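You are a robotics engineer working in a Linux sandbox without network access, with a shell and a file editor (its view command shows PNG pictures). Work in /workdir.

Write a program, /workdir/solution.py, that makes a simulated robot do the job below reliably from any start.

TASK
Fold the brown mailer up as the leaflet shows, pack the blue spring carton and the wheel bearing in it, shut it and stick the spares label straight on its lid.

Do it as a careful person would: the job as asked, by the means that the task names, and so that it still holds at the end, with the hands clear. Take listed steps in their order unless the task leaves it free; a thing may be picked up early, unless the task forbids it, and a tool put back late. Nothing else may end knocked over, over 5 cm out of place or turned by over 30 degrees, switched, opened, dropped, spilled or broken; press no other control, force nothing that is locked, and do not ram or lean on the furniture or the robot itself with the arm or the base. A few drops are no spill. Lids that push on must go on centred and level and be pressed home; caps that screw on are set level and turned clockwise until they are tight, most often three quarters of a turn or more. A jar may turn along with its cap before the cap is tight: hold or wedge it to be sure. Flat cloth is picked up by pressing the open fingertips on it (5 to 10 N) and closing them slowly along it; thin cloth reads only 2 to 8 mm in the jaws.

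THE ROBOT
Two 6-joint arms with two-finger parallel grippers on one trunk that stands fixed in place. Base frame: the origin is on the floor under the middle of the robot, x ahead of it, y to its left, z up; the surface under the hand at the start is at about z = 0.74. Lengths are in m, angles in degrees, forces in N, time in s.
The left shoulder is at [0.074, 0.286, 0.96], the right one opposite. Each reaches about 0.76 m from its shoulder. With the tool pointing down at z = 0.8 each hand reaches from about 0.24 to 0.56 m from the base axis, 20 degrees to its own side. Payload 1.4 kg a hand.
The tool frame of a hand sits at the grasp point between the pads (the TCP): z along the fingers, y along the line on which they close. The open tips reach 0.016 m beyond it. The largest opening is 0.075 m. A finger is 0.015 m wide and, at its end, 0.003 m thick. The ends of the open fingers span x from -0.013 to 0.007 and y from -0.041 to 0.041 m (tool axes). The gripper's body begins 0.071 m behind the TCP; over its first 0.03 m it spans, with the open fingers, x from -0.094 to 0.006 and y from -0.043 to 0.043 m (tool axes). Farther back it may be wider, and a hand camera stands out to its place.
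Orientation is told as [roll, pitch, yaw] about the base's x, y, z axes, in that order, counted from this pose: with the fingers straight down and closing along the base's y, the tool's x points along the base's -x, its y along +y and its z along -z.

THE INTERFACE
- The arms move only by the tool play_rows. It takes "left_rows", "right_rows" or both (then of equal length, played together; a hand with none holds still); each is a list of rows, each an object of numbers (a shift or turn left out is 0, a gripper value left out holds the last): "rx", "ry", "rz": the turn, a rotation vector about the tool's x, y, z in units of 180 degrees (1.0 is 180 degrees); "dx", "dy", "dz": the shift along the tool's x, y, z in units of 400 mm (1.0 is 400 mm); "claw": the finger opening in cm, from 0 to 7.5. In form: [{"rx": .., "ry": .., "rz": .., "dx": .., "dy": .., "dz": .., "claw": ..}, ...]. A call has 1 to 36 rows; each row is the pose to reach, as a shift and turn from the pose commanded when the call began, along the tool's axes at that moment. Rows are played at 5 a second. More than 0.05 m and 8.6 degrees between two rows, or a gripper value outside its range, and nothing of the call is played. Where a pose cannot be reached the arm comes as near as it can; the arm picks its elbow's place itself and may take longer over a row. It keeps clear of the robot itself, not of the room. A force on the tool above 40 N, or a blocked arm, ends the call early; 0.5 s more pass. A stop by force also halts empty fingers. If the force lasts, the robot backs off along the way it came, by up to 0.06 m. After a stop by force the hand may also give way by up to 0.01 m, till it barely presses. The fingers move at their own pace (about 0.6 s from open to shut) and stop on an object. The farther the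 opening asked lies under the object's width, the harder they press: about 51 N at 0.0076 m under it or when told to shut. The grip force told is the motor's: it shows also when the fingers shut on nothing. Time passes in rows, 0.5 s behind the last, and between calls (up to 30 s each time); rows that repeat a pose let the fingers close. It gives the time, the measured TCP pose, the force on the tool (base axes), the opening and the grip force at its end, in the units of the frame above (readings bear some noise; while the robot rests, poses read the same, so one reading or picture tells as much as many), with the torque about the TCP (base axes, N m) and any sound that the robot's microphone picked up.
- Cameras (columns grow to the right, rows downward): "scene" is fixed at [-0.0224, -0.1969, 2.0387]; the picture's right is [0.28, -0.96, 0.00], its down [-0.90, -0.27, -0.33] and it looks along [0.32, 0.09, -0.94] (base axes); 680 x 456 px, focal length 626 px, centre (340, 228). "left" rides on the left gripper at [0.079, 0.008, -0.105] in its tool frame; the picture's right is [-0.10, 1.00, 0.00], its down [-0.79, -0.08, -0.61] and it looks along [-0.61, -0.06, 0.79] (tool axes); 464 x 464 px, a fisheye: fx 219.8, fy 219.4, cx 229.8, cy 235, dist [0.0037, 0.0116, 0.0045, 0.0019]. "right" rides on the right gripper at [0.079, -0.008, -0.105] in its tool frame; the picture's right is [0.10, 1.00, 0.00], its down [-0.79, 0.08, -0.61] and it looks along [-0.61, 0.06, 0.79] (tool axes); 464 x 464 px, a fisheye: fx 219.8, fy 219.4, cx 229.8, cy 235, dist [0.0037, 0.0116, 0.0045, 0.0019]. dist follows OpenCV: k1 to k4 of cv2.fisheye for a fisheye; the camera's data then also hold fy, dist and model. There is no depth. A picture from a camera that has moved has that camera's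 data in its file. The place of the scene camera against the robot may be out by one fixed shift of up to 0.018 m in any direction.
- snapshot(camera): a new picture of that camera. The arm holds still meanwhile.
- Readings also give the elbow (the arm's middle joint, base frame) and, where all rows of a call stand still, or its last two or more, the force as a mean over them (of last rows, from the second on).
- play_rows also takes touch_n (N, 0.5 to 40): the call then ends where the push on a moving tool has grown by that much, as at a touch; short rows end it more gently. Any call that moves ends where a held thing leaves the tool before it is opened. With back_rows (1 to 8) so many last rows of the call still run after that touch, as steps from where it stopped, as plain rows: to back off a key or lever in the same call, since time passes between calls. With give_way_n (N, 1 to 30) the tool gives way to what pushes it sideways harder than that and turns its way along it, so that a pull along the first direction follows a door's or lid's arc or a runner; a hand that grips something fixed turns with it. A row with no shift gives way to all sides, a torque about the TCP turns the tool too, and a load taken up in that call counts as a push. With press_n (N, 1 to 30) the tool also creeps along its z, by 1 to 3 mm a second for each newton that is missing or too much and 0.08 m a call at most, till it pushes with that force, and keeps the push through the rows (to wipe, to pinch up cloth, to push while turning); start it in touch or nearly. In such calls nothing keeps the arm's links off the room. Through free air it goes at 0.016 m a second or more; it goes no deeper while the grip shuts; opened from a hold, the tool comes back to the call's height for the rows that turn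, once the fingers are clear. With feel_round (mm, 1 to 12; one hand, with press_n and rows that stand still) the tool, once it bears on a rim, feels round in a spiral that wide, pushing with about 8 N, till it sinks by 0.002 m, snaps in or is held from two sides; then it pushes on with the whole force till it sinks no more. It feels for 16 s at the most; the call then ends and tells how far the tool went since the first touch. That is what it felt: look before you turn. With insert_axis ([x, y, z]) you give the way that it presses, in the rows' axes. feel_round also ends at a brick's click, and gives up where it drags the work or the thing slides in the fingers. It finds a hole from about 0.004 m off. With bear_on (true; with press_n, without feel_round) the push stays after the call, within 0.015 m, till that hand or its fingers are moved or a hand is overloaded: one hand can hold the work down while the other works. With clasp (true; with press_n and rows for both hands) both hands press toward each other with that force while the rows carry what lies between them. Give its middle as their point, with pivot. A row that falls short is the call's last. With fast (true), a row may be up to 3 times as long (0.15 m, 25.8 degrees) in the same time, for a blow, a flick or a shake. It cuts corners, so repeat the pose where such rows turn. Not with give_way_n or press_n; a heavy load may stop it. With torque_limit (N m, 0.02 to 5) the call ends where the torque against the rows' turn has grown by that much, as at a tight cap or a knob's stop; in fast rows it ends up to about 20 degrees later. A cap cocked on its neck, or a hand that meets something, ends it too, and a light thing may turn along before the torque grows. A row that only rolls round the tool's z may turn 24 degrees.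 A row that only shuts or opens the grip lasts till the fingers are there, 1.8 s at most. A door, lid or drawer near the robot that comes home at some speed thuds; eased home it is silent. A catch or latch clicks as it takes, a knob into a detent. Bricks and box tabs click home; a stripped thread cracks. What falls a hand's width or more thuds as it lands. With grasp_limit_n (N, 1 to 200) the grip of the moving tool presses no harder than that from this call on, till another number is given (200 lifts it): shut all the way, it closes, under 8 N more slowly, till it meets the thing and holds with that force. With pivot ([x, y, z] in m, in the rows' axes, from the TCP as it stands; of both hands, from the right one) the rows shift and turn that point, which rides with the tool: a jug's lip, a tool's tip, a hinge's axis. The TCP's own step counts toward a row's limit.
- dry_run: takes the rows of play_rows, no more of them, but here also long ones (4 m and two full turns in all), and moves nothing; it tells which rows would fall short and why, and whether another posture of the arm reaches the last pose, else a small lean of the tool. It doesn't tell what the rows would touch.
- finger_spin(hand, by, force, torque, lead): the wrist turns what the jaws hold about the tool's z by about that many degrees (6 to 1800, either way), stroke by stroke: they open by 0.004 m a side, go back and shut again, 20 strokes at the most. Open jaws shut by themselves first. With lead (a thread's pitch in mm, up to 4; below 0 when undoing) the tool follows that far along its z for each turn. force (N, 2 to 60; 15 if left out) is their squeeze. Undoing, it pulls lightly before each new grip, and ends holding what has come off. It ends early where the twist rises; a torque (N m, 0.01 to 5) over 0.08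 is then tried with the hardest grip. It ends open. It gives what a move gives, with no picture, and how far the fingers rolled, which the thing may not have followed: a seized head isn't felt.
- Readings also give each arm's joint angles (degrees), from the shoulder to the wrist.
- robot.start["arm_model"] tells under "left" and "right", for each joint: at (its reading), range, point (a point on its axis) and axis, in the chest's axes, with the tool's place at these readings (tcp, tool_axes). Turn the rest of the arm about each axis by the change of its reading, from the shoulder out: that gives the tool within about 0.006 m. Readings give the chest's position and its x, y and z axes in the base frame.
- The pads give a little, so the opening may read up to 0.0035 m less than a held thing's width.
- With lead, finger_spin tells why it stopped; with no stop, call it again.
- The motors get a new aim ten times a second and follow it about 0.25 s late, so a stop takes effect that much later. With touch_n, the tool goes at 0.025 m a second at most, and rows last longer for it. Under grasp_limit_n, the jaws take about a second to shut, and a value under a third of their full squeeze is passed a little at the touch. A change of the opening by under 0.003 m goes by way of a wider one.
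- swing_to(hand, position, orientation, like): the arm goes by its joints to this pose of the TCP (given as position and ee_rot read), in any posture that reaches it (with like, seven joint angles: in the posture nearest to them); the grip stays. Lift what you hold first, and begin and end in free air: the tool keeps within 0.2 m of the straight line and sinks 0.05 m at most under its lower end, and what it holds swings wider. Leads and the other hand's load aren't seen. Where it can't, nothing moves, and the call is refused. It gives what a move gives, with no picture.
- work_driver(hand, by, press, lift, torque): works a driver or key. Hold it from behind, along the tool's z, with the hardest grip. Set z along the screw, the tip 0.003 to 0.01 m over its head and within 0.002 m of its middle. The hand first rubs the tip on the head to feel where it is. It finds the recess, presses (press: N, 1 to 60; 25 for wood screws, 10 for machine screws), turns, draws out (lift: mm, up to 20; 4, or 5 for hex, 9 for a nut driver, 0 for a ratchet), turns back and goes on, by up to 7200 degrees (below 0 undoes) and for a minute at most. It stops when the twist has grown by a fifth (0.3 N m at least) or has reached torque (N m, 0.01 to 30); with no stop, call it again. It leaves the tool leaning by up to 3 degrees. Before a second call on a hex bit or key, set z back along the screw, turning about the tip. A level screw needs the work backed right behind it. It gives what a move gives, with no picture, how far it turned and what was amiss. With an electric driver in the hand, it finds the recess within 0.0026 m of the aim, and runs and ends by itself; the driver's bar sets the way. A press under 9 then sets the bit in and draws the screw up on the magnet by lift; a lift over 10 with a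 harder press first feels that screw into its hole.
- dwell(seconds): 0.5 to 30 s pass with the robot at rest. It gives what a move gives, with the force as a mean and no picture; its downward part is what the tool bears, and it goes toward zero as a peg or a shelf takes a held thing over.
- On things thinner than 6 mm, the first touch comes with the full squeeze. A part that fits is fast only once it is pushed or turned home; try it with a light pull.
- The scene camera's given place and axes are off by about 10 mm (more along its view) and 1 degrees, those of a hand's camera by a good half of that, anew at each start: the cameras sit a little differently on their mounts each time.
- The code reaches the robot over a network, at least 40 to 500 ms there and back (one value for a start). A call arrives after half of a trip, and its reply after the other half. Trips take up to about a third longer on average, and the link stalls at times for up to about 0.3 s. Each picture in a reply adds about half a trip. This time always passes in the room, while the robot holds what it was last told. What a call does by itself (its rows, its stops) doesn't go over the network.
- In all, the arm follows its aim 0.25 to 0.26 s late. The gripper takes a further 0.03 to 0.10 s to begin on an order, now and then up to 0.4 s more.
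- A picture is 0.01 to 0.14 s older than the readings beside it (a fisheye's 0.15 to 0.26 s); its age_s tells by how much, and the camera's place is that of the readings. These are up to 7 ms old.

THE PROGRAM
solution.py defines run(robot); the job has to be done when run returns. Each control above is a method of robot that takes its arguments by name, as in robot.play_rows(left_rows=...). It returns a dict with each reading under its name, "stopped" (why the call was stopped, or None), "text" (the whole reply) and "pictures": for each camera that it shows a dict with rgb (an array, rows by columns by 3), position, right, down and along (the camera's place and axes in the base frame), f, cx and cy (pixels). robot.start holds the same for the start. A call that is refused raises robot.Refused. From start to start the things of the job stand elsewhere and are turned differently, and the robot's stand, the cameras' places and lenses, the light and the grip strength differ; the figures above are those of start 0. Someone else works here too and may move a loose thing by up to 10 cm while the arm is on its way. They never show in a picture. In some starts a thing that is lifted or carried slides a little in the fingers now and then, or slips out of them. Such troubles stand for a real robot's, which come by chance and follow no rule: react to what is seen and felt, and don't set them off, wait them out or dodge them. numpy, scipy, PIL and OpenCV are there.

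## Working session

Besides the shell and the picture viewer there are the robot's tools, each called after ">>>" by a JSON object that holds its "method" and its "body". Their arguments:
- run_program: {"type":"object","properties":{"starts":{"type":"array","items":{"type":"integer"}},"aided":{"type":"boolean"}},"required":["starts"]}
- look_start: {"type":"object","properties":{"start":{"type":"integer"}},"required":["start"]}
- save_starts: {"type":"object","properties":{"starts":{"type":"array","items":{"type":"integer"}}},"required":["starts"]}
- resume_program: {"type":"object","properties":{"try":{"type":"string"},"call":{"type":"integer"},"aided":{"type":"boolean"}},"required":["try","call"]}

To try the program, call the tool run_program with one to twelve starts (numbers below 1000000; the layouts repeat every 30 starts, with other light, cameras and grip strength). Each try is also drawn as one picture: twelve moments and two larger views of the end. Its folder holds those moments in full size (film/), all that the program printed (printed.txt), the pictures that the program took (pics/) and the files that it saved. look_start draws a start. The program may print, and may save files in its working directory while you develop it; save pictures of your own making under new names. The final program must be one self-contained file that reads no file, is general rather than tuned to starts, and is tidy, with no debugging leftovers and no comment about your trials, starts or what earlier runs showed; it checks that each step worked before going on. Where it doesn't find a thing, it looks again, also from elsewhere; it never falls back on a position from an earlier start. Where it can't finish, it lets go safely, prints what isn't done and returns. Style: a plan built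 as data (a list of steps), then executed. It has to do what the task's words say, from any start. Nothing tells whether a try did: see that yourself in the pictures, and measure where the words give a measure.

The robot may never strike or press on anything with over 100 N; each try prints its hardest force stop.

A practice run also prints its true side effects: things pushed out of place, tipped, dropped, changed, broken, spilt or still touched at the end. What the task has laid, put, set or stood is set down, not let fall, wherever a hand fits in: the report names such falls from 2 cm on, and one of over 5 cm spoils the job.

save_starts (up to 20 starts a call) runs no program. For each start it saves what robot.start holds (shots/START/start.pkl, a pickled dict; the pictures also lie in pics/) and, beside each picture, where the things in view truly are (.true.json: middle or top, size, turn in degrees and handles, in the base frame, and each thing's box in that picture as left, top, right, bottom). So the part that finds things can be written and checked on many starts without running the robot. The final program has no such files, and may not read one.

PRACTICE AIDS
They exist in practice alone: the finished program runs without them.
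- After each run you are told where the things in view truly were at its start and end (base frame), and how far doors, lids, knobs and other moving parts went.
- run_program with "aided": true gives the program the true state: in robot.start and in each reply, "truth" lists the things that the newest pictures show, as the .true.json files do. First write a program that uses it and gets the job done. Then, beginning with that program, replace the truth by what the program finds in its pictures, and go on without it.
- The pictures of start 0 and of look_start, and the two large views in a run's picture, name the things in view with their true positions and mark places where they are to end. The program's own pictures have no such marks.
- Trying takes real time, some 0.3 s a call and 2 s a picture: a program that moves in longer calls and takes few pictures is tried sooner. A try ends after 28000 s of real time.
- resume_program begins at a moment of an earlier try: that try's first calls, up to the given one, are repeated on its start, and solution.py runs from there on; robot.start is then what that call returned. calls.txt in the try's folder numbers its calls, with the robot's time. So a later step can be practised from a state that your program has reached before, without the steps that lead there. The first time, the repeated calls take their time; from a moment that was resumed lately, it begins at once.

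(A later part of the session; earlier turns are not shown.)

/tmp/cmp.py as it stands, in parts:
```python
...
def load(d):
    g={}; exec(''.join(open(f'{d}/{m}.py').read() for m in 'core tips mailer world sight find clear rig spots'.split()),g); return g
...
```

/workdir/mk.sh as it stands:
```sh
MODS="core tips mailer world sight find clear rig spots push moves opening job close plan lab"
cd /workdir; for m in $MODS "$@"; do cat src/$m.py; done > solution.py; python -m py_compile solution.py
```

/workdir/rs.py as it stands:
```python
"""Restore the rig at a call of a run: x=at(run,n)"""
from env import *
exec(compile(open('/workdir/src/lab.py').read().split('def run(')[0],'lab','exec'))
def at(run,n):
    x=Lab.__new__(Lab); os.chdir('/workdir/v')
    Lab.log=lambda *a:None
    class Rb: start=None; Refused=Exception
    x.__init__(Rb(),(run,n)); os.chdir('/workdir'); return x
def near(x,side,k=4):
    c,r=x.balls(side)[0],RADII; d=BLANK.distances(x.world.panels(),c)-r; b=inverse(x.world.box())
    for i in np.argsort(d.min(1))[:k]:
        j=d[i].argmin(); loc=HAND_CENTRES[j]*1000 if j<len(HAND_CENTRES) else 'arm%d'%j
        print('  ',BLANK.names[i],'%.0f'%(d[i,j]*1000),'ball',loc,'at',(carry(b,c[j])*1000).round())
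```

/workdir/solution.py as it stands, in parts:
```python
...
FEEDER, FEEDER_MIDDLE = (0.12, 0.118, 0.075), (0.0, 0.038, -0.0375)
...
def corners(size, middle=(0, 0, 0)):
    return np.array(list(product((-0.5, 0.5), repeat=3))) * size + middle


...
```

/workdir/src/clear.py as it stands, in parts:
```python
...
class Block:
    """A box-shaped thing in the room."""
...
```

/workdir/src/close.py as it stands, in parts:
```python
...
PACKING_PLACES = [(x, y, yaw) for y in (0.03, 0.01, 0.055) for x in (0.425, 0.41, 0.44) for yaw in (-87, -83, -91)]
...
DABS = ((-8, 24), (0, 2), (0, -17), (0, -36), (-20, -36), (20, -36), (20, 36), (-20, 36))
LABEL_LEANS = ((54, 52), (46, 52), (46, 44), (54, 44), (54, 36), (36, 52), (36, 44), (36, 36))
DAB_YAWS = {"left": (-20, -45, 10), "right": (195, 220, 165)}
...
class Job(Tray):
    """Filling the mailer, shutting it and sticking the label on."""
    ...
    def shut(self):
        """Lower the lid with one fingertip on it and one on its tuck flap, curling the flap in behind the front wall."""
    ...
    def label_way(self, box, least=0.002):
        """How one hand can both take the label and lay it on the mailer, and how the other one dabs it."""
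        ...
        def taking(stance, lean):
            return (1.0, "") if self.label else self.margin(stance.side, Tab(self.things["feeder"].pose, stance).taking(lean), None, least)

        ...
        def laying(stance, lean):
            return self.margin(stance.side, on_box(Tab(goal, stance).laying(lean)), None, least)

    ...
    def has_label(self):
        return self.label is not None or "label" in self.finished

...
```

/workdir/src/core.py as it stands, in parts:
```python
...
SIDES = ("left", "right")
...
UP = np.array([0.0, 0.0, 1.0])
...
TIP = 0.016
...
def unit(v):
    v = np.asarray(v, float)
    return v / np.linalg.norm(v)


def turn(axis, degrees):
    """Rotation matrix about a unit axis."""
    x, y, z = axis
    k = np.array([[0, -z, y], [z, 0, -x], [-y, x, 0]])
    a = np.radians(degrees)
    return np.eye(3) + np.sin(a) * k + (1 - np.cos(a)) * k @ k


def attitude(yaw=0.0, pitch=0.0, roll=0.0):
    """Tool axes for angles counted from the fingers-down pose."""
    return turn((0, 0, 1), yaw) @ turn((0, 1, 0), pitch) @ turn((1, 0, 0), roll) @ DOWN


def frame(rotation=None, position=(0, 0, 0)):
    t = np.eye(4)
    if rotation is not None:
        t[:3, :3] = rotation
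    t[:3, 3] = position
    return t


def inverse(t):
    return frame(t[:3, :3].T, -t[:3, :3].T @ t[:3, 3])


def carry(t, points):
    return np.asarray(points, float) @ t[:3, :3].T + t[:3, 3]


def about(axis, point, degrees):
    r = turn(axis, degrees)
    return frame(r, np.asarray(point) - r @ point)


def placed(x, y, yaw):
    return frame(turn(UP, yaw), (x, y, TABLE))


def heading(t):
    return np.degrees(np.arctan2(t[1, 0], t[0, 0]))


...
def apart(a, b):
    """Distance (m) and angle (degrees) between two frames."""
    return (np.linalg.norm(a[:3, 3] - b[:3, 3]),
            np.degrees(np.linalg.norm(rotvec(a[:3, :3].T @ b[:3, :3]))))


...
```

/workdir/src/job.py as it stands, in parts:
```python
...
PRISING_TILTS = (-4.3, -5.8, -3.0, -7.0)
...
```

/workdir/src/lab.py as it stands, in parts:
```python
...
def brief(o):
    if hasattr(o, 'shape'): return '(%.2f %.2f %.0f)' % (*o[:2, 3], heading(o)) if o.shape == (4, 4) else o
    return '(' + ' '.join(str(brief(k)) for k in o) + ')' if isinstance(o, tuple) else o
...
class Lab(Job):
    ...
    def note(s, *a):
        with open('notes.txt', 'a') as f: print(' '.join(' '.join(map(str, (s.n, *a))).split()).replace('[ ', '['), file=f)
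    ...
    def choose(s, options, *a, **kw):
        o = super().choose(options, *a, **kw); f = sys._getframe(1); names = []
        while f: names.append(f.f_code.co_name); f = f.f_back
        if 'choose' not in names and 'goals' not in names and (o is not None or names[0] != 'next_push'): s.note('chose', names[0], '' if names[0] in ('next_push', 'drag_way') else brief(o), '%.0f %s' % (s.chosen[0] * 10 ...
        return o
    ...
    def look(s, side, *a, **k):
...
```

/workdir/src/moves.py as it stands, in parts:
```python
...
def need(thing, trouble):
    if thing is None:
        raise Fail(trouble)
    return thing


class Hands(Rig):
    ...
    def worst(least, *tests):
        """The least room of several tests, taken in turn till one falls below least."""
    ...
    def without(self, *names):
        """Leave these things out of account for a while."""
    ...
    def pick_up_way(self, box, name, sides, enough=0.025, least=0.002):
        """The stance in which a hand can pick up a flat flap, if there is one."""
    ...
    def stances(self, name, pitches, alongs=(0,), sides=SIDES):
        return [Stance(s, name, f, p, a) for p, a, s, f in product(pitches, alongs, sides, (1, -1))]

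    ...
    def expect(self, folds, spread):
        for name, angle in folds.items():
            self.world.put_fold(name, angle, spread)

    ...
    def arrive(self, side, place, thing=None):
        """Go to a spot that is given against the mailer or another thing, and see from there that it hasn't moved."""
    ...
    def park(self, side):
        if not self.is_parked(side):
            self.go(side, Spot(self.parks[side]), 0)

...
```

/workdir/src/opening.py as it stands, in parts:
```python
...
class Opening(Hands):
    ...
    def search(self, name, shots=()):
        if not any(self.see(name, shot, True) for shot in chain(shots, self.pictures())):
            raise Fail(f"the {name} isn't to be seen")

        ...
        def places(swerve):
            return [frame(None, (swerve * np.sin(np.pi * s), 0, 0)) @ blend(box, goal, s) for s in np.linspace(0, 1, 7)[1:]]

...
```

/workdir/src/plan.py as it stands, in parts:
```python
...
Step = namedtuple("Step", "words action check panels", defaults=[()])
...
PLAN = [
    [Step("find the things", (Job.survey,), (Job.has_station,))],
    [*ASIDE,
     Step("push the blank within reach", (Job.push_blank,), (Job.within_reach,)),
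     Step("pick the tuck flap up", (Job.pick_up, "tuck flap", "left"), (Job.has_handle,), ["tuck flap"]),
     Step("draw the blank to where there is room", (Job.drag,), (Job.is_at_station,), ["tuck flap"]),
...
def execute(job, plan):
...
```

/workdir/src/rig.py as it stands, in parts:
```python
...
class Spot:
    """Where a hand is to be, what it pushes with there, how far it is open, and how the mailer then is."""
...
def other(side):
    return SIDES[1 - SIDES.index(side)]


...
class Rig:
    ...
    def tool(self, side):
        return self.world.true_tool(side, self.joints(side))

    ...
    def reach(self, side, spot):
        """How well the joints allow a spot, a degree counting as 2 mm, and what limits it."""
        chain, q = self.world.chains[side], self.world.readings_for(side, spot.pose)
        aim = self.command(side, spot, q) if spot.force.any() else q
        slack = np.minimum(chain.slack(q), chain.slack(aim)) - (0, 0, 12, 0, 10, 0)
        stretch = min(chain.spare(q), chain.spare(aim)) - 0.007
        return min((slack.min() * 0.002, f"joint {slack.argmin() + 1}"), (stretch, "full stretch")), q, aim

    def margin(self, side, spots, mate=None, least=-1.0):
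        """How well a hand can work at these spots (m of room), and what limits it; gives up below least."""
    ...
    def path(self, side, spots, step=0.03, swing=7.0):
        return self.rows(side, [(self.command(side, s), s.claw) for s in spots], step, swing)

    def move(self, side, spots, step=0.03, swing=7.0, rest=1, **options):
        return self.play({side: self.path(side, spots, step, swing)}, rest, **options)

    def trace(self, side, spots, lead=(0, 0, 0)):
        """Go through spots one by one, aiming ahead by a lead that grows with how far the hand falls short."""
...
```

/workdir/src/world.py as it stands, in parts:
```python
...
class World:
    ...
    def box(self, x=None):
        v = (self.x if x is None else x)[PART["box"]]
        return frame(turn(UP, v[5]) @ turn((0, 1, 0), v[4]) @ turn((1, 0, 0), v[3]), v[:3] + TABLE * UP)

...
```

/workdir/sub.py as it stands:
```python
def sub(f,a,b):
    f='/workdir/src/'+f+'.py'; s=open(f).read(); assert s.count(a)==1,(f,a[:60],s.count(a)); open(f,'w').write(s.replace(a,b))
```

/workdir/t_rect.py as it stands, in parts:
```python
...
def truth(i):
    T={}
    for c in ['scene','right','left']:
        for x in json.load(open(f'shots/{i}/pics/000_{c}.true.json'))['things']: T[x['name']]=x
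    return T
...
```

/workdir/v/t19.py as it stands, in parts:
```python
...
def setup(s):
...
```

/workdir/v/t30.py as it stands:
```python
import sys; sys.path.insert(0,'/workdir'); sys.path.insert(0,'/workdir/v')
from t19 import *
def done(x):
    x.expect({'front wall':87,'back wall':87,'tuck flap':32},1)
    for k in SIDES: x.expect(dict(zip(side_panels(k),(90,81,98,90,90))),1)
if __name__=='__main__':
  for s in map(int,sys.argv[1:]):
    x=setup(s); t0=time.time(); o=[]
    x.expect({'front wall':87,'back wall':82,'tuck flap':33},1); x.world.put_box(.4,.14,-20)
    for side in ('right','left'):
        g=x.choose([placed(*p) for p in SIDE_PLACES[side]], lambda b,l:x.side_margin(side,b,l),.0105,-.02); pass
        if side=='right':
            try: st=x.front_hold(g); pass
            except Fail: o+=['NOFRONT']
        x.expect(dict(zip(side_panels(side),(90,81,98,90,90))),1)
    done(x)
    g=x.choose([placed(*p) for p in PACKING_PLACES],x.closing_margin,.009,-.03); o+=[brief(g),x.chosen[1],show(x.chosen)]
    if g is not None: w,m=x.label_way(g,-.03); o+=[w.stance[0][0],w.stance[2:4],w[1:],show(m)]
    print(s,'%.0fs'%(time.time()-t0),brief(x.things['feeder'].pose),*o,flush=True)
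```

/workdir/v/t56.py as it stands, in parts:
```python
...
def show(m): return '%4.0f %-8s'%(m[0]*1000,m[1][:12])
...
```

```bash
cd /workdir && cat > /tmp/e1.py <<'E'
from sub import sub
sub('job','''        stance = need(self.pick_up_way(self.world.box(), name, sides), f"no hand can get at the {name}")
        self.park(other(stance.side))
        tilts = cycle(PRISING_TILTS)
        tilt = next(tilts)
        for attempt in range(6):
''','''        tilts = cycle(PRISING_TILTS)
        tilt = next(tilts)
        for attempt in range(6):
            stance = need(self.pick_up_way(self.world.box(), name, sides), f"no hand can get at the {name}")
            self.park(other(stance.side))
''')
E
python /tmp/e1.py 2>&1 || (cp /tmp/e1.py e1.py && python e1.py && rm e1.py); sh mk.sh; cat env.py | head -20; cat v/t19.py | head -40
cat > v/t67.py <<'E'
import sys,time; sys.path.insert(0,'/workdir')
from rs import *
x=at('069_start9',431); F=x.things['feeder'].pose; box=x.world.box()
mid=frame(None,FEEDER_MIDDLE)
for quarter,hand in product(range(4),(1,-1)):
  for far,ang in ((0.044,22),(0.06,22),(0.147,14)):
    R=turn(UP,90*quarter); pole=R@(-hand*far,0,0)
    G=F@mid@about(UP,pole,hand*ang)@inverse(mid)
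    x.things['feeder']=Block('feeder',G); t0=time.time()
    w,r=x.label_way(box,0.0011)
    print(quarter,hand,far,G[:2,3].round(3),round(heading(G)),w and (w.stance[0],*w.stance[2:5],*w[1:]),round(r[0]*1000),r[1],'%.1fs'%(time.time()-t0),flush=True)
E
python v/t67.py
```

```text
import os,sys,pickle,re,numpy as np
np.set_printoptions(suppress=True,linewidth=200,precision=4)
for n in open('/workdir/mk.sh').read().split():
    pass
MODS=re.search(r'MODS="([^"]*)"',open('/workdir/mk.sh').read()).group(1).split()
for m in MODS: exec(compile(open('/workdir/src/%s.py'%m).read(),m,'exec'))
from lg import load
def world_at(log,n):
    r=[r for r in log if r['n']<=n]
    w=World(log[0]); w.x=r[-1]['x'].copy(); w.last_seen=r[-1]['last_seen']
    c=[a['cov'] for a in r if a.get('cov') is not None]
    if c: w.cov=c[-1].astype(float)
    return w
import sys; sys.path.insert(0,'/workdir')
from off import *
class Rb:
    def __init__(s,st): s.start=st
LEFT=dict(zip(range(30),(.57,.62,.61,.68,.6,.62,.67,.62,.59,.61,.62,.68,.74,.57,.72,.63,.59,.6,.73,.56,.73,.61,.77,.71,.63,.64,.65,.7,.78,.62)))
def setup(s):
    S=pickle.load(open('shots/%d/start.pkl'%s,'rb')); x=Job(Rb(S)); T=truths(s)
    sh=x.prepare(Shot(S['pictures']['scene'],'scene',x.world)); m=T['brown mailer']
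    d=frame(None,(*(m['centre'][:2]-locate(sh,mailer_looks(x.world),placed(.42,0,0),(.2,.3),rounds=2).pose[:2,3]),0))
    x.world.put_box(*m['centre'][:2],m['yaw'])
    lf=d@locate(sh,LOOKS['leaflet'],placed(.72,.05,0),(.2,.35),rounds=2).pose
    if s==0: lf=placed(.625,-.14,0)
    if s==6: lf=placed(.63,-.04,-6)
    x.things['leaflet']=Block('leaflet',lf); sh.pose=d@sh.pose; x.map_table([sh]); W=x.things['wall'].pose; x.things['wall']=Block('wall',placed(W[0,3],LEFT[s] if W[1,3]>.8 else W[1,3],0))
    t=T['spares label']; x.things['feeder']=Block('feeder',frame(turn(UP,t['yaw']),t['centre']))
    x.truth=T; return x
if __name__=='__main__':
  print(len(list(push_points())))
  for s in map(int,sys.argv[1:]):
    x=setup(s); t0=time.time(); P=PushPlan(x); t1=time.time()-t0; box=x.world.box(); o=[]
    for k in range(12):
        if x.pick_up_way(box,'tuck flap',('left',),.012,.012) is not None and abs(heading(box)+5)<35: break
        opts=P.options(box)
        if not opts: o.append('STUCK'); break
        c,side,st,n=opts[0]; box=st.after(box,n); o.append('%s%d:%.1f(%.2f %.2f %.0f)'%(side[0],n*2,c,*box[:2,3],heading(box)))
    b=x.world.box(); print(s,'%.0fs'%t1,'goal',(P.cost.values<.6).sum(),'(%.2f %.2f %.0f)'%(*b[:2,3],heading(b)),*o)
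0 1 0.044 [ 0.301 -0.445] -75 ('right', -1, 15, 0, 36, 52, -20) 1 trunk 1.2s
0 1 0.06 [ 0.307 -0.445] -75 ('right', -1, 30, 0, 36, 52, -20) 7 trunk 1.4s
0 1 0.147 [ 0.319 -0.441] -83 ('right', -1, 30, 0, 36, 52, -20) 8 trunk 1.4s
0 -1 0.044 [ 0.304 -0.423] -119 ('right', 1, 30, 0, 46, 52, -20) 8 other arm 1.3s
0 -1 0.06 [ 0.31  -0.425] -119 ('right', 1, 30, 0, 46, 52, -20) 8 other arm 1.5s
0 -1 0.147 [ 0.32  -0.432] -111 ('right', 1, 30, 0, 36, 52, -20) 8 other arm 1.5s
1 1 0.044 [ 0.283 -0.43 ] -75 None 1 none 1.0s
1 1 0.06 [ 0.283 -0.423] -75 None 1 none 1.0s
1 1 0.147 [ 0.283 -0.405] -83 None 1 none 1.0s
1 -1 0.044 [ 0.293 -0.402] -119 ('right', 1, 30, 0, 36, 52, -20) 8 other arm 1.7s
1 -1 0.06 [ 0.295 -0.396] -119 ('right', 1, 30, 0, 36, 52, -20) 8 other arm 1.5s
1 -1 0.147 [ 0.294 -0.388] -111 ('right', 1, 30, 0, 36, 52, -20) 7 trunk 1.2s
2 1 0.044 [ 0.267 -0.447] -75 None 1 none 1.0s
2 1 0.06 [ 0.261 -0.448] -75 None 1 none 1.0s
2 1 0.147 [ 0.247 -0.441] -83 None 1 none 0.9s
2 -1 0.044 [ 0.272 -0.413] -119 None 1 none 1.4s
2 -1 0.06 [ 0.266 -0.411] -119 None 1 none 1.2s
2 -1 0.147 [ 0.251 -0.414] -111 None 1 none 1.1s
3 1 0.044 [ 0.285 -0.463] -75 None 1 none 1.0s
3 1 0.06 [ 0.285 -0.469] -75 None 1 none 1.2s
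3 1 0.147 [ 0.283 -0.477] -83 None 1 none 1.0s
3 -1 0.044 [ 0.282 -0.434] -119 ('right', 1, 30, 0, 36, 52, -20) 8 other arm 1.2s
3 -1 0.06 [ 0.281 -0.44 ] -119 ('right', 1, 30, 0, 36, 52, -20) 8 other arm 1.3s
3 -1 0.147 [ 0.277 -0.458] -111 None 1 none 1.2s
```

```bash
cd /workdir && cat > e1.py <<'E'
from sub import sub
sub('close','''            return self.worst(least, lambda: (0.001 if way.stance.along else 1.0, "corner grip"),
                              lambda: taking(way.stance, way.take), lambda: laying(way.stance, way.lay),
''','''            return self.worst(least, lambda: taking(way.stance, way.take), lambda: laying(way.stance, way.lay),
''')
sub('close','''        stances = [self.label] if self.label else [*self.stances("label", (0, 15, -15, 30, -30, 45, -45, 60, -60), sides=SIDES[::-1]),
                                                   *self.stances("label", (58, 65, 72), (20,)), *self.stances("label", (-58, -65), (-20,))]
''','''        stances = [self.label] if self.label else self.stances("label", (0, 15, -15, 30, -30, 45, -45, 60, -60), sides=SIDES[::-1])
''')
E
python e1.py; cat > v/t68.py <<'E'
import sys; sys.path.insert(0,'/workdir'); sys.path.insert(0,'/workdir/v')
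from t30 import *
for s in map(int,sys.argv[1:]):
    x=setup(s); done(x); t0=time.time()
    w,m=x.label_way(placed(*PACKING_PLACES[0]),-.03)
    print(s,'%.1fs'%(time.time()-t0),brief(x.things['feeder'].pose),w and (w.stance[0][0],*w.stance[2:4],*w[1:]),show(m),flush=True)
E
(python v/t68.py $(seq 0 14) > /tmp/a.txt &  python v/t68.py $(seq 15 29) > /tmp/b.txt; wait); cat /tmp/a.txt /tmp/b.txt
```

```text
0 0.3s (0.43 -0.41 -70) ('r', -1, 30, 54, 52, -20)   9 oa 
1 0.2s (0.56 -0.28 -59) ('r', 1, 15, 54, 52, -45)   8 oa 
2 0.4s (0.58 -0.40 -110) ('r', 1, -15, 54, 52, -45)   9 rlw
3 0.5s (0.47 -0.31 -59) ('r', -1, 30, 54, 52, -20)   9 oa 
4 1.5s (0.38 -0.36 -53) ('r', -1, 30, 36, 52, -20)   7 j4 
5 0.1s (0.41 -0.23 -107) ('r', 1, 0, 54, 52, -45)   9 j4 
6 0.3s (0.39 -0.39 -65) ('r', -1, 30, 54, 52, -20)   9 oa 
7 0.3s (0.49 -0.37 -75) ('r', -1, 30, 54, 52, -20)   9 oa 
8 0.1s (0.56 -0.33 -93) ('r', 1, 0, 54, 52, -45)   9 j4 
9 1.8s (0.29 -0.42 -98) ('l', -1, -60, 36, 52, 195)  -7 t  
10 0.1s (0.56 -0.42 -81) ('r', 1, 0, 54, 52, -45)   9 j4 
11 0.1s (0.52 -0.23 -58) ('r', 1, 0, 54, 52, -45)  10 j4 
12 0.1s (0.58 -0.24 -82) ('r', 1, 0, 54, 52, -45)  10 j4 
13 0.3s (0.38 -0.40 -92) ('r', -1, 30, 54, 52, -20)   9 oa 
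14 0.2s (0.35 -0.35 -118) ('r', 1, 15, 54, 52, -45)   8 oa 
15 0.2s (0.52 -0.36 -66) ('r', 1, 15, 54, 52, -45)   8 oa 
16 1.3s (0.38 -0.37 -108) ('r', -1, 45, 46, 52, -20)   9 oa 
17 2.2s (0.32 -0.32 -96) ('r', -1, 45, 36, 52, -20)   6 t  
18 0.2s (0.42 -0.21 -93) ('r', 1, 15, 54, 52, -45)   8 oa 
19 0.1s (0.55 -0.45 -101) ('r', 1, 0, 54, 52, -45)   9 j4 
20 0.1s (0.48 -0.23 -106) ('r', 1, 0, 54, 52, -45)  10 j4 
21 0.1s (0.49 -0.33 -109) ('r', 1, 0, 54, 52, -45)   9 j4 
22 0.1s (0.50 -0.16 -80) ('r', 1, 0, 54, 52, -45)   9 j4 
23 0.3s (0.35 -0.27 -73) ('r', -1, 30, 54, 52, -20)   9 oa 
24 1.5s (0.48 -0.43 -51) ('r', -1, 15, 54, 52, -20)  -7 j6 
25 0.4s (0.46 -0.33 -58) ('r', -1, 30, 54, 52, -20)   9 oa 
26 0.2s (0.40 -0.39 -125) ('r', 1, 15, 54, 52, -45)   8 oa 
27 0.1s (0.64 -0.20 -68) ('r', 1, 0, 54, 52, -45)   9 j4 
28 0.1s (0.62 -0.20 -113) ('r', 1, 0, 54, 52, -45)  10 j4 
29 0.2s (0.44 -0.38 -115) ('r', 1, 15, 54, 52, -45)   8 oa 
```

```bash
cd /workdir && cat > e1.py <<'E'
from sub import sub
sub('spots','''class Tab(Site):''','''def shoved(feeder, shove, angle):
    """The middle of the feeder, with y into the face that is pushed, after a push beside a corner has turned it by this angle."""
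    return feeder @ frame(turn(UP, shove.face), FEEDER_MIDDLE) @ about(UP, (-0.06 * shove.corner, 0, 0), shove.corner * angle)


def shoving(feeder, shove, angle, off=0.0, height=0.0, push=0.0):
    """The side of the shut fingers against the feeder."""
    middle, axes, point = shoved(feeder, shove, angle), attitude(shove.yaw, shove.pitch), np.array([0.003, 0, TIP])
    tip = np.array([48 * shove.corner, -67 - off, 15 + height]) / 1000
    return Spot(middle @ frame(axes, tip - axes @ point), point, push * middle[:3, 1], 0, touch=("feeder",))


class Tab(Site):''')
sub('spots','''LENGTH = {''','''Shove = namedtuple("Shove", "face corner yaw pitch")
LENGTH = {''')
E
python e1.py; cat > v/t69.py <<'E'
import sys; sys.path.insert(0,'/workdir'); sys.path.insert(0,'/workdir/v')
from t30 import *
x=setup(24); done(x)
for p in PACKING_PLACES[:9]:
    w,m=x.label_way(placed(*p),-.03); print(p,w and (w.stance[0][0],*w.stance[2:4],*w[1:]),show(m))
x=setup(9); done(x); F=x.things['feeder'].pose
for side in SIDES:
  for face,corner in product((0,90,270),(1,-1)):
    best=[]
    for yaw,pitch in product((0,180,45,135,225,315),(-35,-12,10,30)):
        sh=Shove(face,corner,yaw,pitch)
        m=min(x.margin(side,[shoving(F,sh,0,14,60),shoving(F,sh,0,14),shoving(F,sh,0,0,0,4)]),x.reach(side,shoving(F,sh,20,0,0,4))[0]); best.append((round(m[0]*1000),m[1],yaw,pitch))
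    print(side,face,corner,sorted(best)[::-1][:5])
E
python v/t69.py
```

```text
(0.425, 0.03, -87) ('r', -1, 15, 54, 52, -20)  -7 j6 
(0.425, 0.03, -83) ('r', -1, 15, 46, 52, -20)   3 j6 
(0.425, 0.03, -91) ('l', -1, -30, 54, 52, 195)  -7 fs 
(0.41, 0.03, -87) ('l', -1, -30, 54, 52, 195)  -7 fs 
(0.41, 0.03, -83) ('r', -1, 15, 54, 52, -20)  -0 j6 
(0.41, 0.03, -91) ('l', -1, -30, 54, 52, 195)  -7 fs 
(0.44, 0.03, -87) ('r', -1, 15, 54, 52, -20)  -3 j6 
(0.44, 0.03, -83) ('r', -1, 15, 46, 52, -20)   6 j4 
(0.44, 0.03, -91) ('l', -1, -30, 54, 52, 195)  -7 fs 
left 0 1 [(-7, 'full stretch', 315, -35), (-7, 'full stretch', 0, -35), (-18, 'trunk', 315, -12), (-18, 'joint 6', 135, 30), (-18, 'joint 6', 135, 10)]
left 0 -1 [(-7, 'full stretch', 315, -35), (-7, 'full stretch', 135, 30), (-7, 'full stretch', 135, 10), (-7, 'full stretch', 0, -12), (-7, 'full stretch', 0, -35)]
left 90 1 [(-7, 'full stretch', 315, -12), (-7, 'full stretch', 315, -35), (-7, 'full stretch', 225, -12), (-7, 'full stretch', 225, -35), (-7, 'full stretch', 180, 30)]
left 90 -1 [(-7, 'full stretch', 225, -35), (-7, 'full stretch', 45, 30), (-9, 'trunk', 45, 10), (-13, 'trunk', 0, 10), (-21, 'trunk', 315, -12)]
left 270 1 [(-7, 'full stretch', 135, -12), (-7, 'full stretch', 135, -35), (-7, 'full stretch', 45, -12), (-7, 'full stretch', 45, -35), (-9, 'trunk', 180, -12)]
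left 270 -1 [(-7, 'full stretch', 225, 10), (-7, 'full stretch', 225, -12), (-7, 'full stretch', 180, -12), (-7, 'full stretch', 180, -35), (-7, 'full stretch', 135, -12)]
right 0 1 [(12, 'trunk', 0, 30), (12, 'feeder', 0, 10), (12, 'feeder', 0, -12), (12, 'feeder', 0, -35), (11, 'feeder', 315, -12)]
right 0 -1 [(12, 'feeder', 180, 30), (12, 'feeder', 180, 10), (12, 'feeder', 180, -12), (12, 'feeder', 0, 10), (12, 'feeder', 0, -12)]
right 90 1 [(16, 'feeder', 225, 30), (15, 'feeder', 315, 10), (15, 'feeder', 225, 10), (12, 'feeder', 45, -35), (11, 'feeder', 0, 10)]
right 90 -1 [(15, 'feeder', 315, 10), (11, 'feeder', 0, 10), (11, 'feeder', 0, -12), (10, 'feeder', 315, -12), (8, 'feeder', 45, -12)]
right 270 1 [(16, 'feeder', 225, 30), (15, 'feeder', 225, 10), (11, 'feeder', 180, 10), (11, 'feeder', 180, -12), (10, 'feeder', 225, -12)]
right 270 -1 [(15, 'feeder', 225, 10), (12, 'feeder', 135, -35), (11, 'feeder', 180, 10), (11, 'feeder', 180, -12), (11, 'feeder', 180, -35)]
```

```bash
cd /workdir && cat > e1.py <<'E'
from sub import sub
sub('spots','''def shoved(feeder, shove, angle):
    """The middle of the feeder, with y into the face that is pushed, after a push beside a corner has turned it by this angle."""
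    return feeder @ frame(turn(UP, shove.face), FEEDER_MIDDLE) @ about(UP, (-0.06 * shove.corner, 0, 0), shove.corner * angle)


def shoving(feeder, shove, angle, off=0.0, height=0.0, push=0.0):
    """The side of the shut fingers against the feeder."""
    middle, axes, point = shoved(feeder, shove, angle), attitude(shove.yaw, shove.pitch), np.array([0.003, 0, TIP])
    tip = np.array([48 * shove.corner, -67 - off, 15 + height]) / 1000
    return Spot(middle @ frame(axes, tip - axes @ point), point, push * middle[:3, 1], 0, touch=("feeder",))
''','''def shoved(feeder, shove, share=1.0):
    """Where the feeder lies after this share of a push beside one of its corners."""
    pole = carry(frame(turn(UP, shove.face), FEEDER_MIDDLE), (-0.06 * shove.corner, 0, 0))
    return feeder @ about(UP, pole, shove.corner * shove.angle * share)


def shoving(feeder, shove, off=0.0, height=0.0, push=0.0):
    """The side of the shut fingers against the feeder, with their thick edge outward."""
    face, axes = feeder @ frame(turn(UP, shove.face), FEEDER_MIDDLE), attitude(90 - 90 * shove.corner, shove.pitch)
    tip, point = np.array([48 * shove.corner, -67 - off, 15 + height]) / 1000, np.array([0.003, 0, TIP])
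    return Spot(face @ frame(axes, tip - axes @ point), point, push * face[:3, 1], 0, touch=("feeder",))
''')
sub('spots','''Shove = namedtuple("Shove", "face corner yaw pitch")''','''Shove = namedtuple("Shove", "side angle face corner pitch")''')
sub('close','''    def label_goal(self):''','''    def label_room(self, least):
        """The room for carrying the label to where the mailer is, or is going to be, shut."""
        boxes = [self.places["packing"]] if "packing" in self.places else [placed(*p) for p in PACKING_PLACES[:2]]
        return max(self.label_way(box, least)[1] for box in boxes)

    def label_within_reach(self):
        return self.has_label() or self.label_room(-0.004)[0] > -0.004

    def turn_feeder(self):
        """Turn the feeder a little by a push beside one corner, so that a hand fits in front of it."""
        def judge(shove, least):
            goal = shoved(feeder, shove)
            if np.greater(apart(Block("feeder", goal).body, origin), (0.034, 22)).any():
                return -1.0, "too far"
            room = self.margin(shove.side, [shoving(feeder, shove, 14, 60), shoving(feeder, shove, push=3)], None, least)
            with self.without("feeder"):
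                self.things["feeder"] = Block("feeder", goal)
                return self.worst(least, lambda: room, lambda: self.margin(shove.side, [shoving(goal, shove, push=3)], None, least),
                                  lambda: self.label_room(least))

        feeder, origin = self.things["feeder"].pose, self.places.setdefault("feeder", self.things["feeder"].body)
        shove = need(self.choose(SHOVES, judge, 0.0075, -0.002), "no hand can get at the label")
        side = shove.side
        self.park(other(side))
        self.arrive(side, lambda: shoving(self.things["feeder"].pose, shove, 14, 60), "feeder")
        feeder = self.things["feeder"].pose
        self.move(side, [shoving(feeder, shove, 14)], 0.012)
        self.trace(side, [shoving(shoved(feeder, shove, share), shove, push=3) for share in np.linspace(0, 1, 4)])
        self.move(side, [shoving(shoved(feeder, shove), shove, 14, height) for height in (0, 60)], 0.012)
        self.park(side)
        self.search("feeder")

    def label_goal(self):''')
sub('close','''LabelWay = namedtuple''','''SHOVES = [Shove(*way) for way in product(SIDES[::-1], (18, 10), (0, 90, 270), (-1, 1), (10, -12))]

LabelWay = namedtuple''')
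sub('plan','''PRESENT = Step(''','''FEEDER_TURNED = Step("turn the feeder till a hand can take its label", (Job.turn_feeder,), (Job.label_within_reach,))
PRESENT = Step(''')
sub('plan','''    [PRESENT,
     *(Step(f"pack''','''    [FEEDER_TURNED],
    [PRESENT,
     *(Step(f"pack''')
sub('plan','''    [Step("take the label"''','''    [FEEDER_TURNED,
     Step("take the label"''')
E
python e1.py; sed -i 's/^LABEL_LEANS/LABEL_LEANS/' src/close.py; grep -n "SHUT = " -A4 src/close.py; cat > src/z8.py <<'E'
def job(x):
    execute(x, PLAN[:1])
    x.expect({'front wall':87,'back wall':87,'tuck flap':32},1); keep = x.world.x.copy()
    x.expect({'front wall':0,'back wall':0,'tuck flap':0},1)
    execute(x, [[FEEDER_TURNED]])
    x.look('scene'); x.note(x.truth.get('spares label')); x.note([t for n,t in x.truth.items() if 'feeder' in n])
E
sh mk.sh z8; cat mk.sh; cat > v/t70.py <<'E'
import sys; sys.path.insert(0,'/workdir'); sys.path.insert(0,'/workdir/v')
from t30 import *
x=setup(9); t0=time.time()
print(x.label_within_reach(), time.time()-t0)
def stop(side): print(x.chosen, time.time()-t0); raise SystemExit
x.park=stop
oc=x.choose
def ch(o,*a):
    r=oc(o,*a)
    if o is SHOVES: print(r)
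    return r
x.choose=ch
x.turn_feeder()
E
python v/t70.py
```

```text
11:SHUT = {"back wall": 90, "lid": 90, "tuck flap": 88, "left lid wing": 90, "right lid wing": 90}
12-
13-SHOVES = [Shove(*way) for way in product(SIDES[::-1], (18, 10), (0, 90, 270), (-1, 1), (10, -12))]
14-
15-LabelWay = namedtuple("LabelWay", "stance take lay yaw")
MODS="core tips mailer world sight find clear rig spots push moves opening job close plan lab"
cd /workdir; for m in $MODS "$@"; do cat src/$m.py; done > solution.py; python -m py_compile solution.py
False 1.6287879943847656
Shove(side='right', angle=18, face=0, corner=1, pitch=10)
(np.float64(0.005254724441414494), 'trunk') 30.448369026184082
```

```bash
cd /workdir && grep '##' runs/069_start9/notes.txt | cut -c1-80 | sed -n 18,30p; cat > v/t70.py <<'E'
import sys,time; sys.path.insert(0,'/workdir'); sys.path.insert(0,'/workdir/v')
from rs import *
x=at('069_start9',int(sys.argv[1])); t0=time.time(); x.note=lambda *a:None
print(x.label_within_reach(), time.time()-t0)
def stop(side): print(x.chosen, time.time()-t0); raise SystemExit
x.park=stop
oc=x.choose
def ch(o,j,*a):
    if o is SHOVES:
        for s in o[:12]: print(s,j(s,-0.01),flush=True)
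    r=oc(o,j,*a)
    if o is SHOVES: print(r)
    return r
x.choose=ch
x.turn_feeder()
E
python v/t70.py $(grep '## .*bring the mailer' runs/069_start9/notes.txt | head -1 | cut -d' ' -f1)
```

```text
243 ## t593 fold the left back ear in
251 ## t611 crease the left side
256 ## t625 roll the left wall over the ears
293 ## t695 click the left wall's tabs home
293 ## t695 bring the mailer to where it can be shut
299 ## t739 pack the carton
317 ## t773 pack the bearing
335 ## t807 see that both lie in the mailer
336 ## t807 fold the lid's left wing in
355 ## t863 bend the tuck flap
361 ## t876 fold the lid's right wing in
381 ## t935 shut the lid
431 ## t1028 take the label
False 1.6628918647766113
Shove(side='right', angle=18, face=0, corner=-1, pitch=10) (np.float64(0.008432336446966546), 'other arm')
Shove(side='right', angle=18, face=0, corner=-1, pitch=-12) (np.float64(0.008432336446966546), 'other arm')
Shove(side='right', angle=18, face=0, corner=1, pitch=10) (np.float64(-0.0017238899290278747), 'trunk')
Shove(side='right', angle=18, face=0, corner=1, pitch=-12) (np.float64(-0.0017238899290278747), 'trunk')
Shove(side='right', angle=18, face=90, corner=-1, pitch=10) (np.float64(-0.026743710314775286), 'joint 6')
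Shove(side='right', angle=18, face=90, corner=-1, pitch=-12) (np.float64(-0.048493888058091045), 'joint 6')
Shove(side='right', angle=18, face=90, corner=1, pitch=10) (-0.01, 'none')
Shove(side='right', angle=18, face=90, corner=1, pitch=-12) (-0.01, 'none')
Shove(side='right', angle=18, face=270, corner=-1, pitch=10) (np.float64(0.0016307464125709346), 'trunk')
Shove(side='right', angle=18, face=270, corner=-1, pitch=-12) (np.float64(0.0016307464125709346), 'trunk')
Shove(side='right', angle=18, face=270, corner=1, pitch=10) (np.float64(-0.11034541074822357), 'joint 6')
Shove(side='right', angle=18, face=270, corner=1, pitch=-12) (np.float64(-0.115198778397659), 'joint 6')
Shove(side='right', angle=18, face=0, corner=-1, pitch=10)
(np.float64(0.008432336446966546), 'other arm') 24.43611431121826
```

```bash
cd /workdir && cat > src/z8.py <<'E'
def job(x):
    execute(x, PLAN[:1])
    del SHOVES[1:]
    x.label_room = lambda least: (0.01, '')
    x.turn_feeder()
    x.look('scene'); x.note(x.truth.get('spares label')); x.note([t for n,t in x.truth.items() if 'feeder' in n])
E
sh mk.sh z8
```

```text
(no output)
```

>>> {"method": "run_program", "body": {"starts": [9,219], "aided": true}}

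```text
start 9: the program ran to its end; ended at 68 s after 28 calls; force stops 0; side effects: none; picture: runs/070_start9/film.png
truly, at the start (base frame, m): brown mailer middle [0.329, -0.11, 0.741], turned -37.0 degrees; blue spring carton middle [0.454, 0.275, 0.749], turned -46.0 degrees; brown mailer inside top [0.332, -0.107, 0.743], turned -37.0 degrees; wheel bearing middle [0.304, 0.254, 0.748], turned -67.0 degrees; spares label middle [0.293, -0.425, 0.815], turned -98.0 degrees; brown mailer right front ear middle [0.37, -0.247, 0.741], turned to -0.0 degrees (shut 90.0, open 0.0); brown mailer front wall middle [0.277, -0.178, 0.741], turned to 0.0 degrees (shut 90.0, open 0.0); brown mailer right outer wall middle [0.427, -0.184, 0.741], turned to -0.0 degrees (shut 90.0, open 0.0); brown mailer right wall top middle [0.453, -0.204, 0.741], turned to 0.0 degrees (shut 90.0, open 0.0); brown mailer left back ear middle [0.289, 0.027, 0.741], turned to 0.0 degrees (shut 90.0, open 0.0); brown mailer right inner wall middle [0.479, -0.223, 0.741], turned to 0.0 degrees (shut 90.0, open 0.0); brown mailer left lid wing middle [0.35, 0.089, 0.741], turned to 0.0 degrees (shut 90.0, open 0.0); brown mailer left wall top middle [0.205, -0.016, 0.741], turned to -0.0 degrees (shut 90.0, open 0.0); brown mailer left inner wall middle [0.179, 0.004, 0.741], turned to 0.0 degrees (shut 90.0, open 0.0); brown mailer left outer wall middle [0.231, -0.036, 0.741], turned to -0.0 degrees (shut 90.0, open 0.0); label feeder middle [0.331, -0.43, 0.777], turned -98.0 degrees
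truly, at the end (base frame, m): brown mailer middle [0.329, -0.11, 0.741], turned -37.0 degrees; blue spring carton middle [0.454, 0.275, 0.749], turned -46.0 degrees; brown mailer inside top [0.332, -0.107, 0.743], turned -37.0 degrees; wheel bearing middle [0.304, 0.254, 0.748], turned -67.0 degrees; spares label middle [0.295, -0.423, 0.815], turned -99.0 degrees; label feeder middle [0.332, -0.429, 0.777], turned -99.0 degrees; brown mailer right front ear middle [0.37, -0.247, 0.741], turned to -0.0 degrees (shut 90.0, open 0.0); brown mailer right inner wall middle [0.479, -0.223, 0.741], turned to 0.0 degrees (shut 90.0, open 0.0); brown mailer right wall top middle [0.453, -0.204, 0.741], turned to 0.0 degrees (shut 90.0, open 0.0); brown mailer right outer wall middle [0.427, -0.184, 0.741], turned to -0.0 degrees (shut 90.0, open 0.0); brown mailer front wall middle [0.277, -0.178, 0.741], turned to 0.0 degrees (shut 90.0, open 0.0)
truly, parts that move: brown mailer right front ear turns from 90 (shut) to 0 (open) degrees: -0 at the start, -0 to -0 on the way, -0 at the end; brown mailer front wall turns from 90 (shut) to 0 (open) degrees: 0 at the start, 0 to 0 on the way, 0 at the end; brown mailer right outer wall turns from 90 (shut) to 0 (open) degrees: -0 at the start, -0 to -0 on the way, -0 at the end; brown mailer right wall top turns from 90 (shut) to 0 (open) degrees: 0 at the start, 0 to 0 on the way, 0 at the end; brown mailer left back ear turns from 90 (shut) to 0 (open) degrees: 0 at the start, 0 to 0 on the way, 0 at the end; brown mailer right inner wall turns from 90 (shut) to 0 (open) degrees: 0 at the start, 0 to 0 on the way, 0 at the end; brown mailer left lid wing turns from 90 (shut) to 0 (open) degrees: 0 at the start, 0 to 0 on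 the way, 0 at the end; brown mailer left wall top turns from 90 (shut) to 0 (open) degrees: -0 at the start, -0 to -0 on the way, -0 at the end

start 219: the program ran to its end; ended at 54 s after 28 calls; force stops 0; side effects: none; picture: runs/070_start219/film.png
truly, at the start (base frame, m): brown mailer middle [0.329, -0.11, 0.741], turned -37.0 degrees; blue spring carton middle [0.454, 0.275, 0.749], turned -46.0 degrees; brown mailer inside top [0.332, -0.107, 0.743], turned -37.0 degrees; wheel bearing middle [0.304, 0.254, 0.748], turned -67.0 degrees; spares label middle [0.293, -0.425, 0.815], turned -98.0 degrees; brown mailer front wall middle [0.277, -0.178, 0.741], turned to 0.0 degrees (shut 90.0, open 0.0); brown mailer left lid wing middle [0.35, 0.089, 0.741], turned to 0.0 degrees (shut 90.0, open 0.0); brown mailer right front ear middle [0.37, -0.247, 0.741], turned to -0.0 degrees (shut 90.0, open 0.0); brown mailer left front ear middle [0.186, -0.108, 0.741], turned to -0.0 degrees (shut 90.0, open 0.0); brown mailer left back ear middle [0.289, 0.027, 0.741], turned to 0.0 degrees (shut 90.0, open 0.0); brown mailer right outer wall middle [0.427, -0.184, 0.741], turned to -0.0 degrees (shut 90.0, open 0.0); brown mailer left outer wall middle [0.231, -0.036, 0.741], turned to -0.0 degrees (shut 90.0, open 0.0); brown mailer right wall top middle [0.453, -0.204, 0.741], turned to 0.0 degrees (shut 90.0, open 0.0); brown mailer back wall middle [0.381, -0.041, 0.741], turned to -0.0 degrees (shut 90.0, open 0.0); brown mailer lid middle [0.432, 0.026, 0.741], turned to -0.0 degrees (shut 90.0, open 0.0); brown mailer left wall top middle [0.205, -0.016, 0.741], turned to -0.0 degrees (shut 90.0, open 0.0)
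truly, at the end (base frame, m): brown mailer middle [0.329, -0.11, 0.741], turned -37.0 degrees; blue spring carton middle [0.454, 0.275, 0.749], turned -46.0 degrees; brown mailer inside top [0.332, -0.107, 0.743], turned -37.0 degrees; wheel bearing middle [0.304, 0.254, 0.748], turned -67.0 degrees; spares label middle [0.294, -0.424, 0.815], turned -98.0 degrees; label feeder middle [0.332, -0.43, 0.777], turned -98.0 degrees
truly, parts that move: brown mailer front wall turns from 90 (shut) to 0 (open) degrees: 0 at the start, 0 to 0 on the way, 0 at the end; brown mailer left lid wing turns from 90 (shut) to 0 (open) degrees: 0 at the start, 0 to 0 on the way, 0 at the end; brown mailer right front ear turns from 90 (shut) to 0 (open) degrees: -0 at the start, -0 to -0 on the way, -0 at the end; brown mailer left front ear turns from 90 (shut) to 0 (open) degrees: -0 at the start, -0 to -0 on the way, -0 at the end; brown mailer left back ear turns from 90 (shut) to 0 (open) degrees: 0 at the start, 0 to 0 on the way, 0 at the end; brown mailer right outer wall turns from 90 (shut) to 0 (open) degrees: -0 at the start, -0 to -0 on the way, -0 at the end; brown mailer left outer wall turns from 90 (shut) to 0 (open) degrees: -0 at the start, -0 to -0 on the way, -0 at the end; brown mailer right wall top turns from 90 (shut) to 0 (open) degrees: 0 at the start, 0 to 0 on the way, 0 at the end
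```

```bash
cd /workdir && tail -22 runs/070_start9/notes.txt | cut -c1-260; tail -14 runs/070_start219/notes.txt | cut -c1-160; python - <<'E'
from rs import *
L=load('070_start9')
for r in L[-12:]:
    print(r['n'],r['what'],np.round(r['right_position'],3),r['right_contact_force'])
E
```

```text
16 see carton s [-2. -8.] -2
16 see bearing s [-3. -6.]
16 see feeder s [-10. -7.] 1
16 see leaflet s (0.63 0.02 -3)
16 chose survey (0.40 0.15 -20) 12 leaflet
16 ## t26 The mailer is packed, shut and labelled.
16 chose turn_feeder (right 18 0 -1 10) 10
18 look r 70 0.93 2 [2 0 1] dbox -8 -5 -1.0
18 see feeder r [-13. -4.] 0
19 turn_fe R[103 -255 55]g0/37F[1 -1 0] box 329 -110 -37
20 trace R[115 -246 55]g0/36F[-6 -1 2]
21 trace R[119 -240 54]g0/37F[-4 -3 1]
22 trace R[117 -240 54]g0/36F[-4 -4 1]
23 trace R[116 -237 55]g0/37F[-7 -6 0]
24 turn_fe R[123 -220 110]g0/37F[1 0 0]
26 see feeder s [-11. -4.] -1
27 look s 260 0.93 0 dbox -8 -4 -1.2
27 {'name': 'spares label', 'centre': [0.295, -0.423, 0.815], 'size': [0.06, 0.09, 0.0], 'yaw': -99.0, 'tilt': 0, 'foot_top_z': [0.814, 0.816]}
27 [{'name': 'label feeder', 'centre': [0.332, -0.429, 0.777], 'size': [0.12, 0.118, 0.075], 'yaw': -99.0, 'tilt': 0, 'foot_top_z': [0.74, 0.815]}]
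28 look s 258 0.92 0 dbox -8 -5 -1.2
28 end
28 label true [144. -271. 13.] -62.1
18 see feeder r [-8. -4.] 0
19 turn_fe R[103 -254 54]g0/35F[-1 0 -1] box 329 -110 -37
20 trace R[116 -246 54]g0/35F[-5 -1 2]
21 trace R[120 -241 55]g0/35F[-5 -3 3]
22 trace R[118 -240 55]g0/35F[-7 -5 3]
23 trace R[115 -240 56]g0/34F[-8 -7 1]
24 turn_fe R[124 -221 111]g0/35F[0 0 -1]
26 see feeder s [-8. -5.] -0
27 look s 216 0.96 0 dbox -7 -2 -0.4
27 {'name': 'spares label', 'centre': [0.294, -0.424, 0.815], 'size': [0.06, 0.09, 0.0], 'yaw': -98.0, 'tilt': 0, 'foot_top_z': [0.814, 0.816]}
27 [{'name': 'label feeder', 'centre': [0.332, -0.43, 0.777], 'size': [0.12, 0.118, 0.075], 'yaw': -98.0, 'tilt': 0, 'foot_top_z': [0.74, 0.815]}]
28 look s 218 0.96 0 dbox -7 -2 -0.4
28 end
28 label true [144. -272. 13.] -61.0
17 play_rows [ 0.261 -0.367  0.867] [0.0, 0.0, 0.2]Traceback (most recent call last):
  File "<stdin>", line 4, in <module>
KeyError: 'right_position'
```

```bash
cd /workdir && cat > e1.py <<'E'
from sub import sub
sub('spots','''    """The side of the shut fingers against the feeder, with their thick edge outward."""
    face, axes = feeder @ frame(turn(UP, shove.face), FEEDER_MIDDLE), attitude(90 - 90 * shove.corner, shove.pitch)
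    tip, point = np.array([48 * shove.corner, -67 - off, 15 + height]) / 1000, np.array([0.003, 0, TIP])
''','''    """The shut fingertips low against the feeder, with their thick edge outward."""
    face = feeder @ frame(turn(UP, shove.face), FEEDER_MIDDLE)
    axes = turn((1, 0, 0), 16) @ attitude(90 - 90 * shove.corner, shove.pitch)
    tip, point = np.array([48 * shove.corner, -63 - off, height - 10]) / 1000, np.array([0.003, 0, TIP])
''')
sub('close','''        self.trace(side, [shoving(shoved(feeder, shove, share), shove, push=3) for share in np.linspace(0, 1, 4)])
''','''        for share in (0, 0.3, 0.5, 0.7, 0.85, 1, 1, 1):
            spot = shoving(shoved(feeder, shove, share), shove, push=push)
            self.move(side, [spot], 0.006, 3, 2)
            push = np.clip(push + 300 * (spot.pose[:3, 3] - self.tool(side)[:3, 3]) @ unit(spot.force), 1, 25)
''')
sub('close','''        feeder = self.things["feeder"].pose
        self.move(side, [shoving(feeder, shove, 14)], 0.012)''','''        feeder, push = self.things["feeder"].pose, 5.0
        self.move(side, [shoving(feeder, shove, 14)], 0.012)''')
sub('close','shoving(feeder, shove, 14, 60), shoving(feeder, shove, push=3)]','shoving(feeder, shove, 14, 85), shoving(feeder, shove, push=5)]')
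sub('close','[shoving(goal, shove, push=3)]','[shoving(goal, shove, push=15)]')
sub('close','pose, shove, 14, 60), "feeder")','pose, shove, 14, 85), "feeder")')
sub('close','for height in (0, 60)]','for height in (0, 85)]')
E
python e1.py; sh mk.sh z8;  python v/t70.py 293 | cut -c1-130
```

```text
False 1.566087245941162
Shove(side='right', angle=18, face=0, corner=-1, pitch=10) (np.float64(0.0010604960869222413), 'softness')
Shove(side='right', angle=18, face=0, corner=-1, pitch=-12) (np.float64(-0.012868854587904703), 'softness')
Shove(side='right', angle=18, face=0, corner=1, pitch=10) (np.float64(-0.0017238899290278747), 'trunk')
Shove(side='right', angle=18, face=0, corner=1, pitch=-12) (np.float64(-0.0017238899290278747), 'trunk')
Shove(side='right', angle=18, face=90, corner=-1, pitch=10) (np.float64(-0.014781673446761318), 'joint 6')
Shove(side='right', angle=18, face=90, corner=-1, pitch=-12) (np.float64(-0.02994455058084111), 'joint 6')
Shove(side='right', angle=18, face=90, corner=1, pitch=10) (-0.01, 'none')
Shove(side='right', angle=18, face=90, corner=1, pitch=-12) (-0.01, 'none')
Shove(side='right', angle=18, face=270, corner=-1, pitch=10) (np.float64(0.0016307464125709346), 'trunk')
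Shove(side='right', angle=18, face=270, corner=-1, pitch=-12) (np.float64(0.0016307464125709346), 'trunk')
Shove(side='right', angle=18, face=270, corner=1, pitch=10) (np.float64(-0.13693697835726976), 'joint 6')
Shove(side='right', angle=18, face=270, corner=1, pitch=-12) (np.float64(-0.14628163563219693), 'joint 6')
Shove(side='right', angle=18, face=270, corner=-1, pitch=10)
(np.float64(0.0016307464125709346), 'trunk') 34.94148111343384
```

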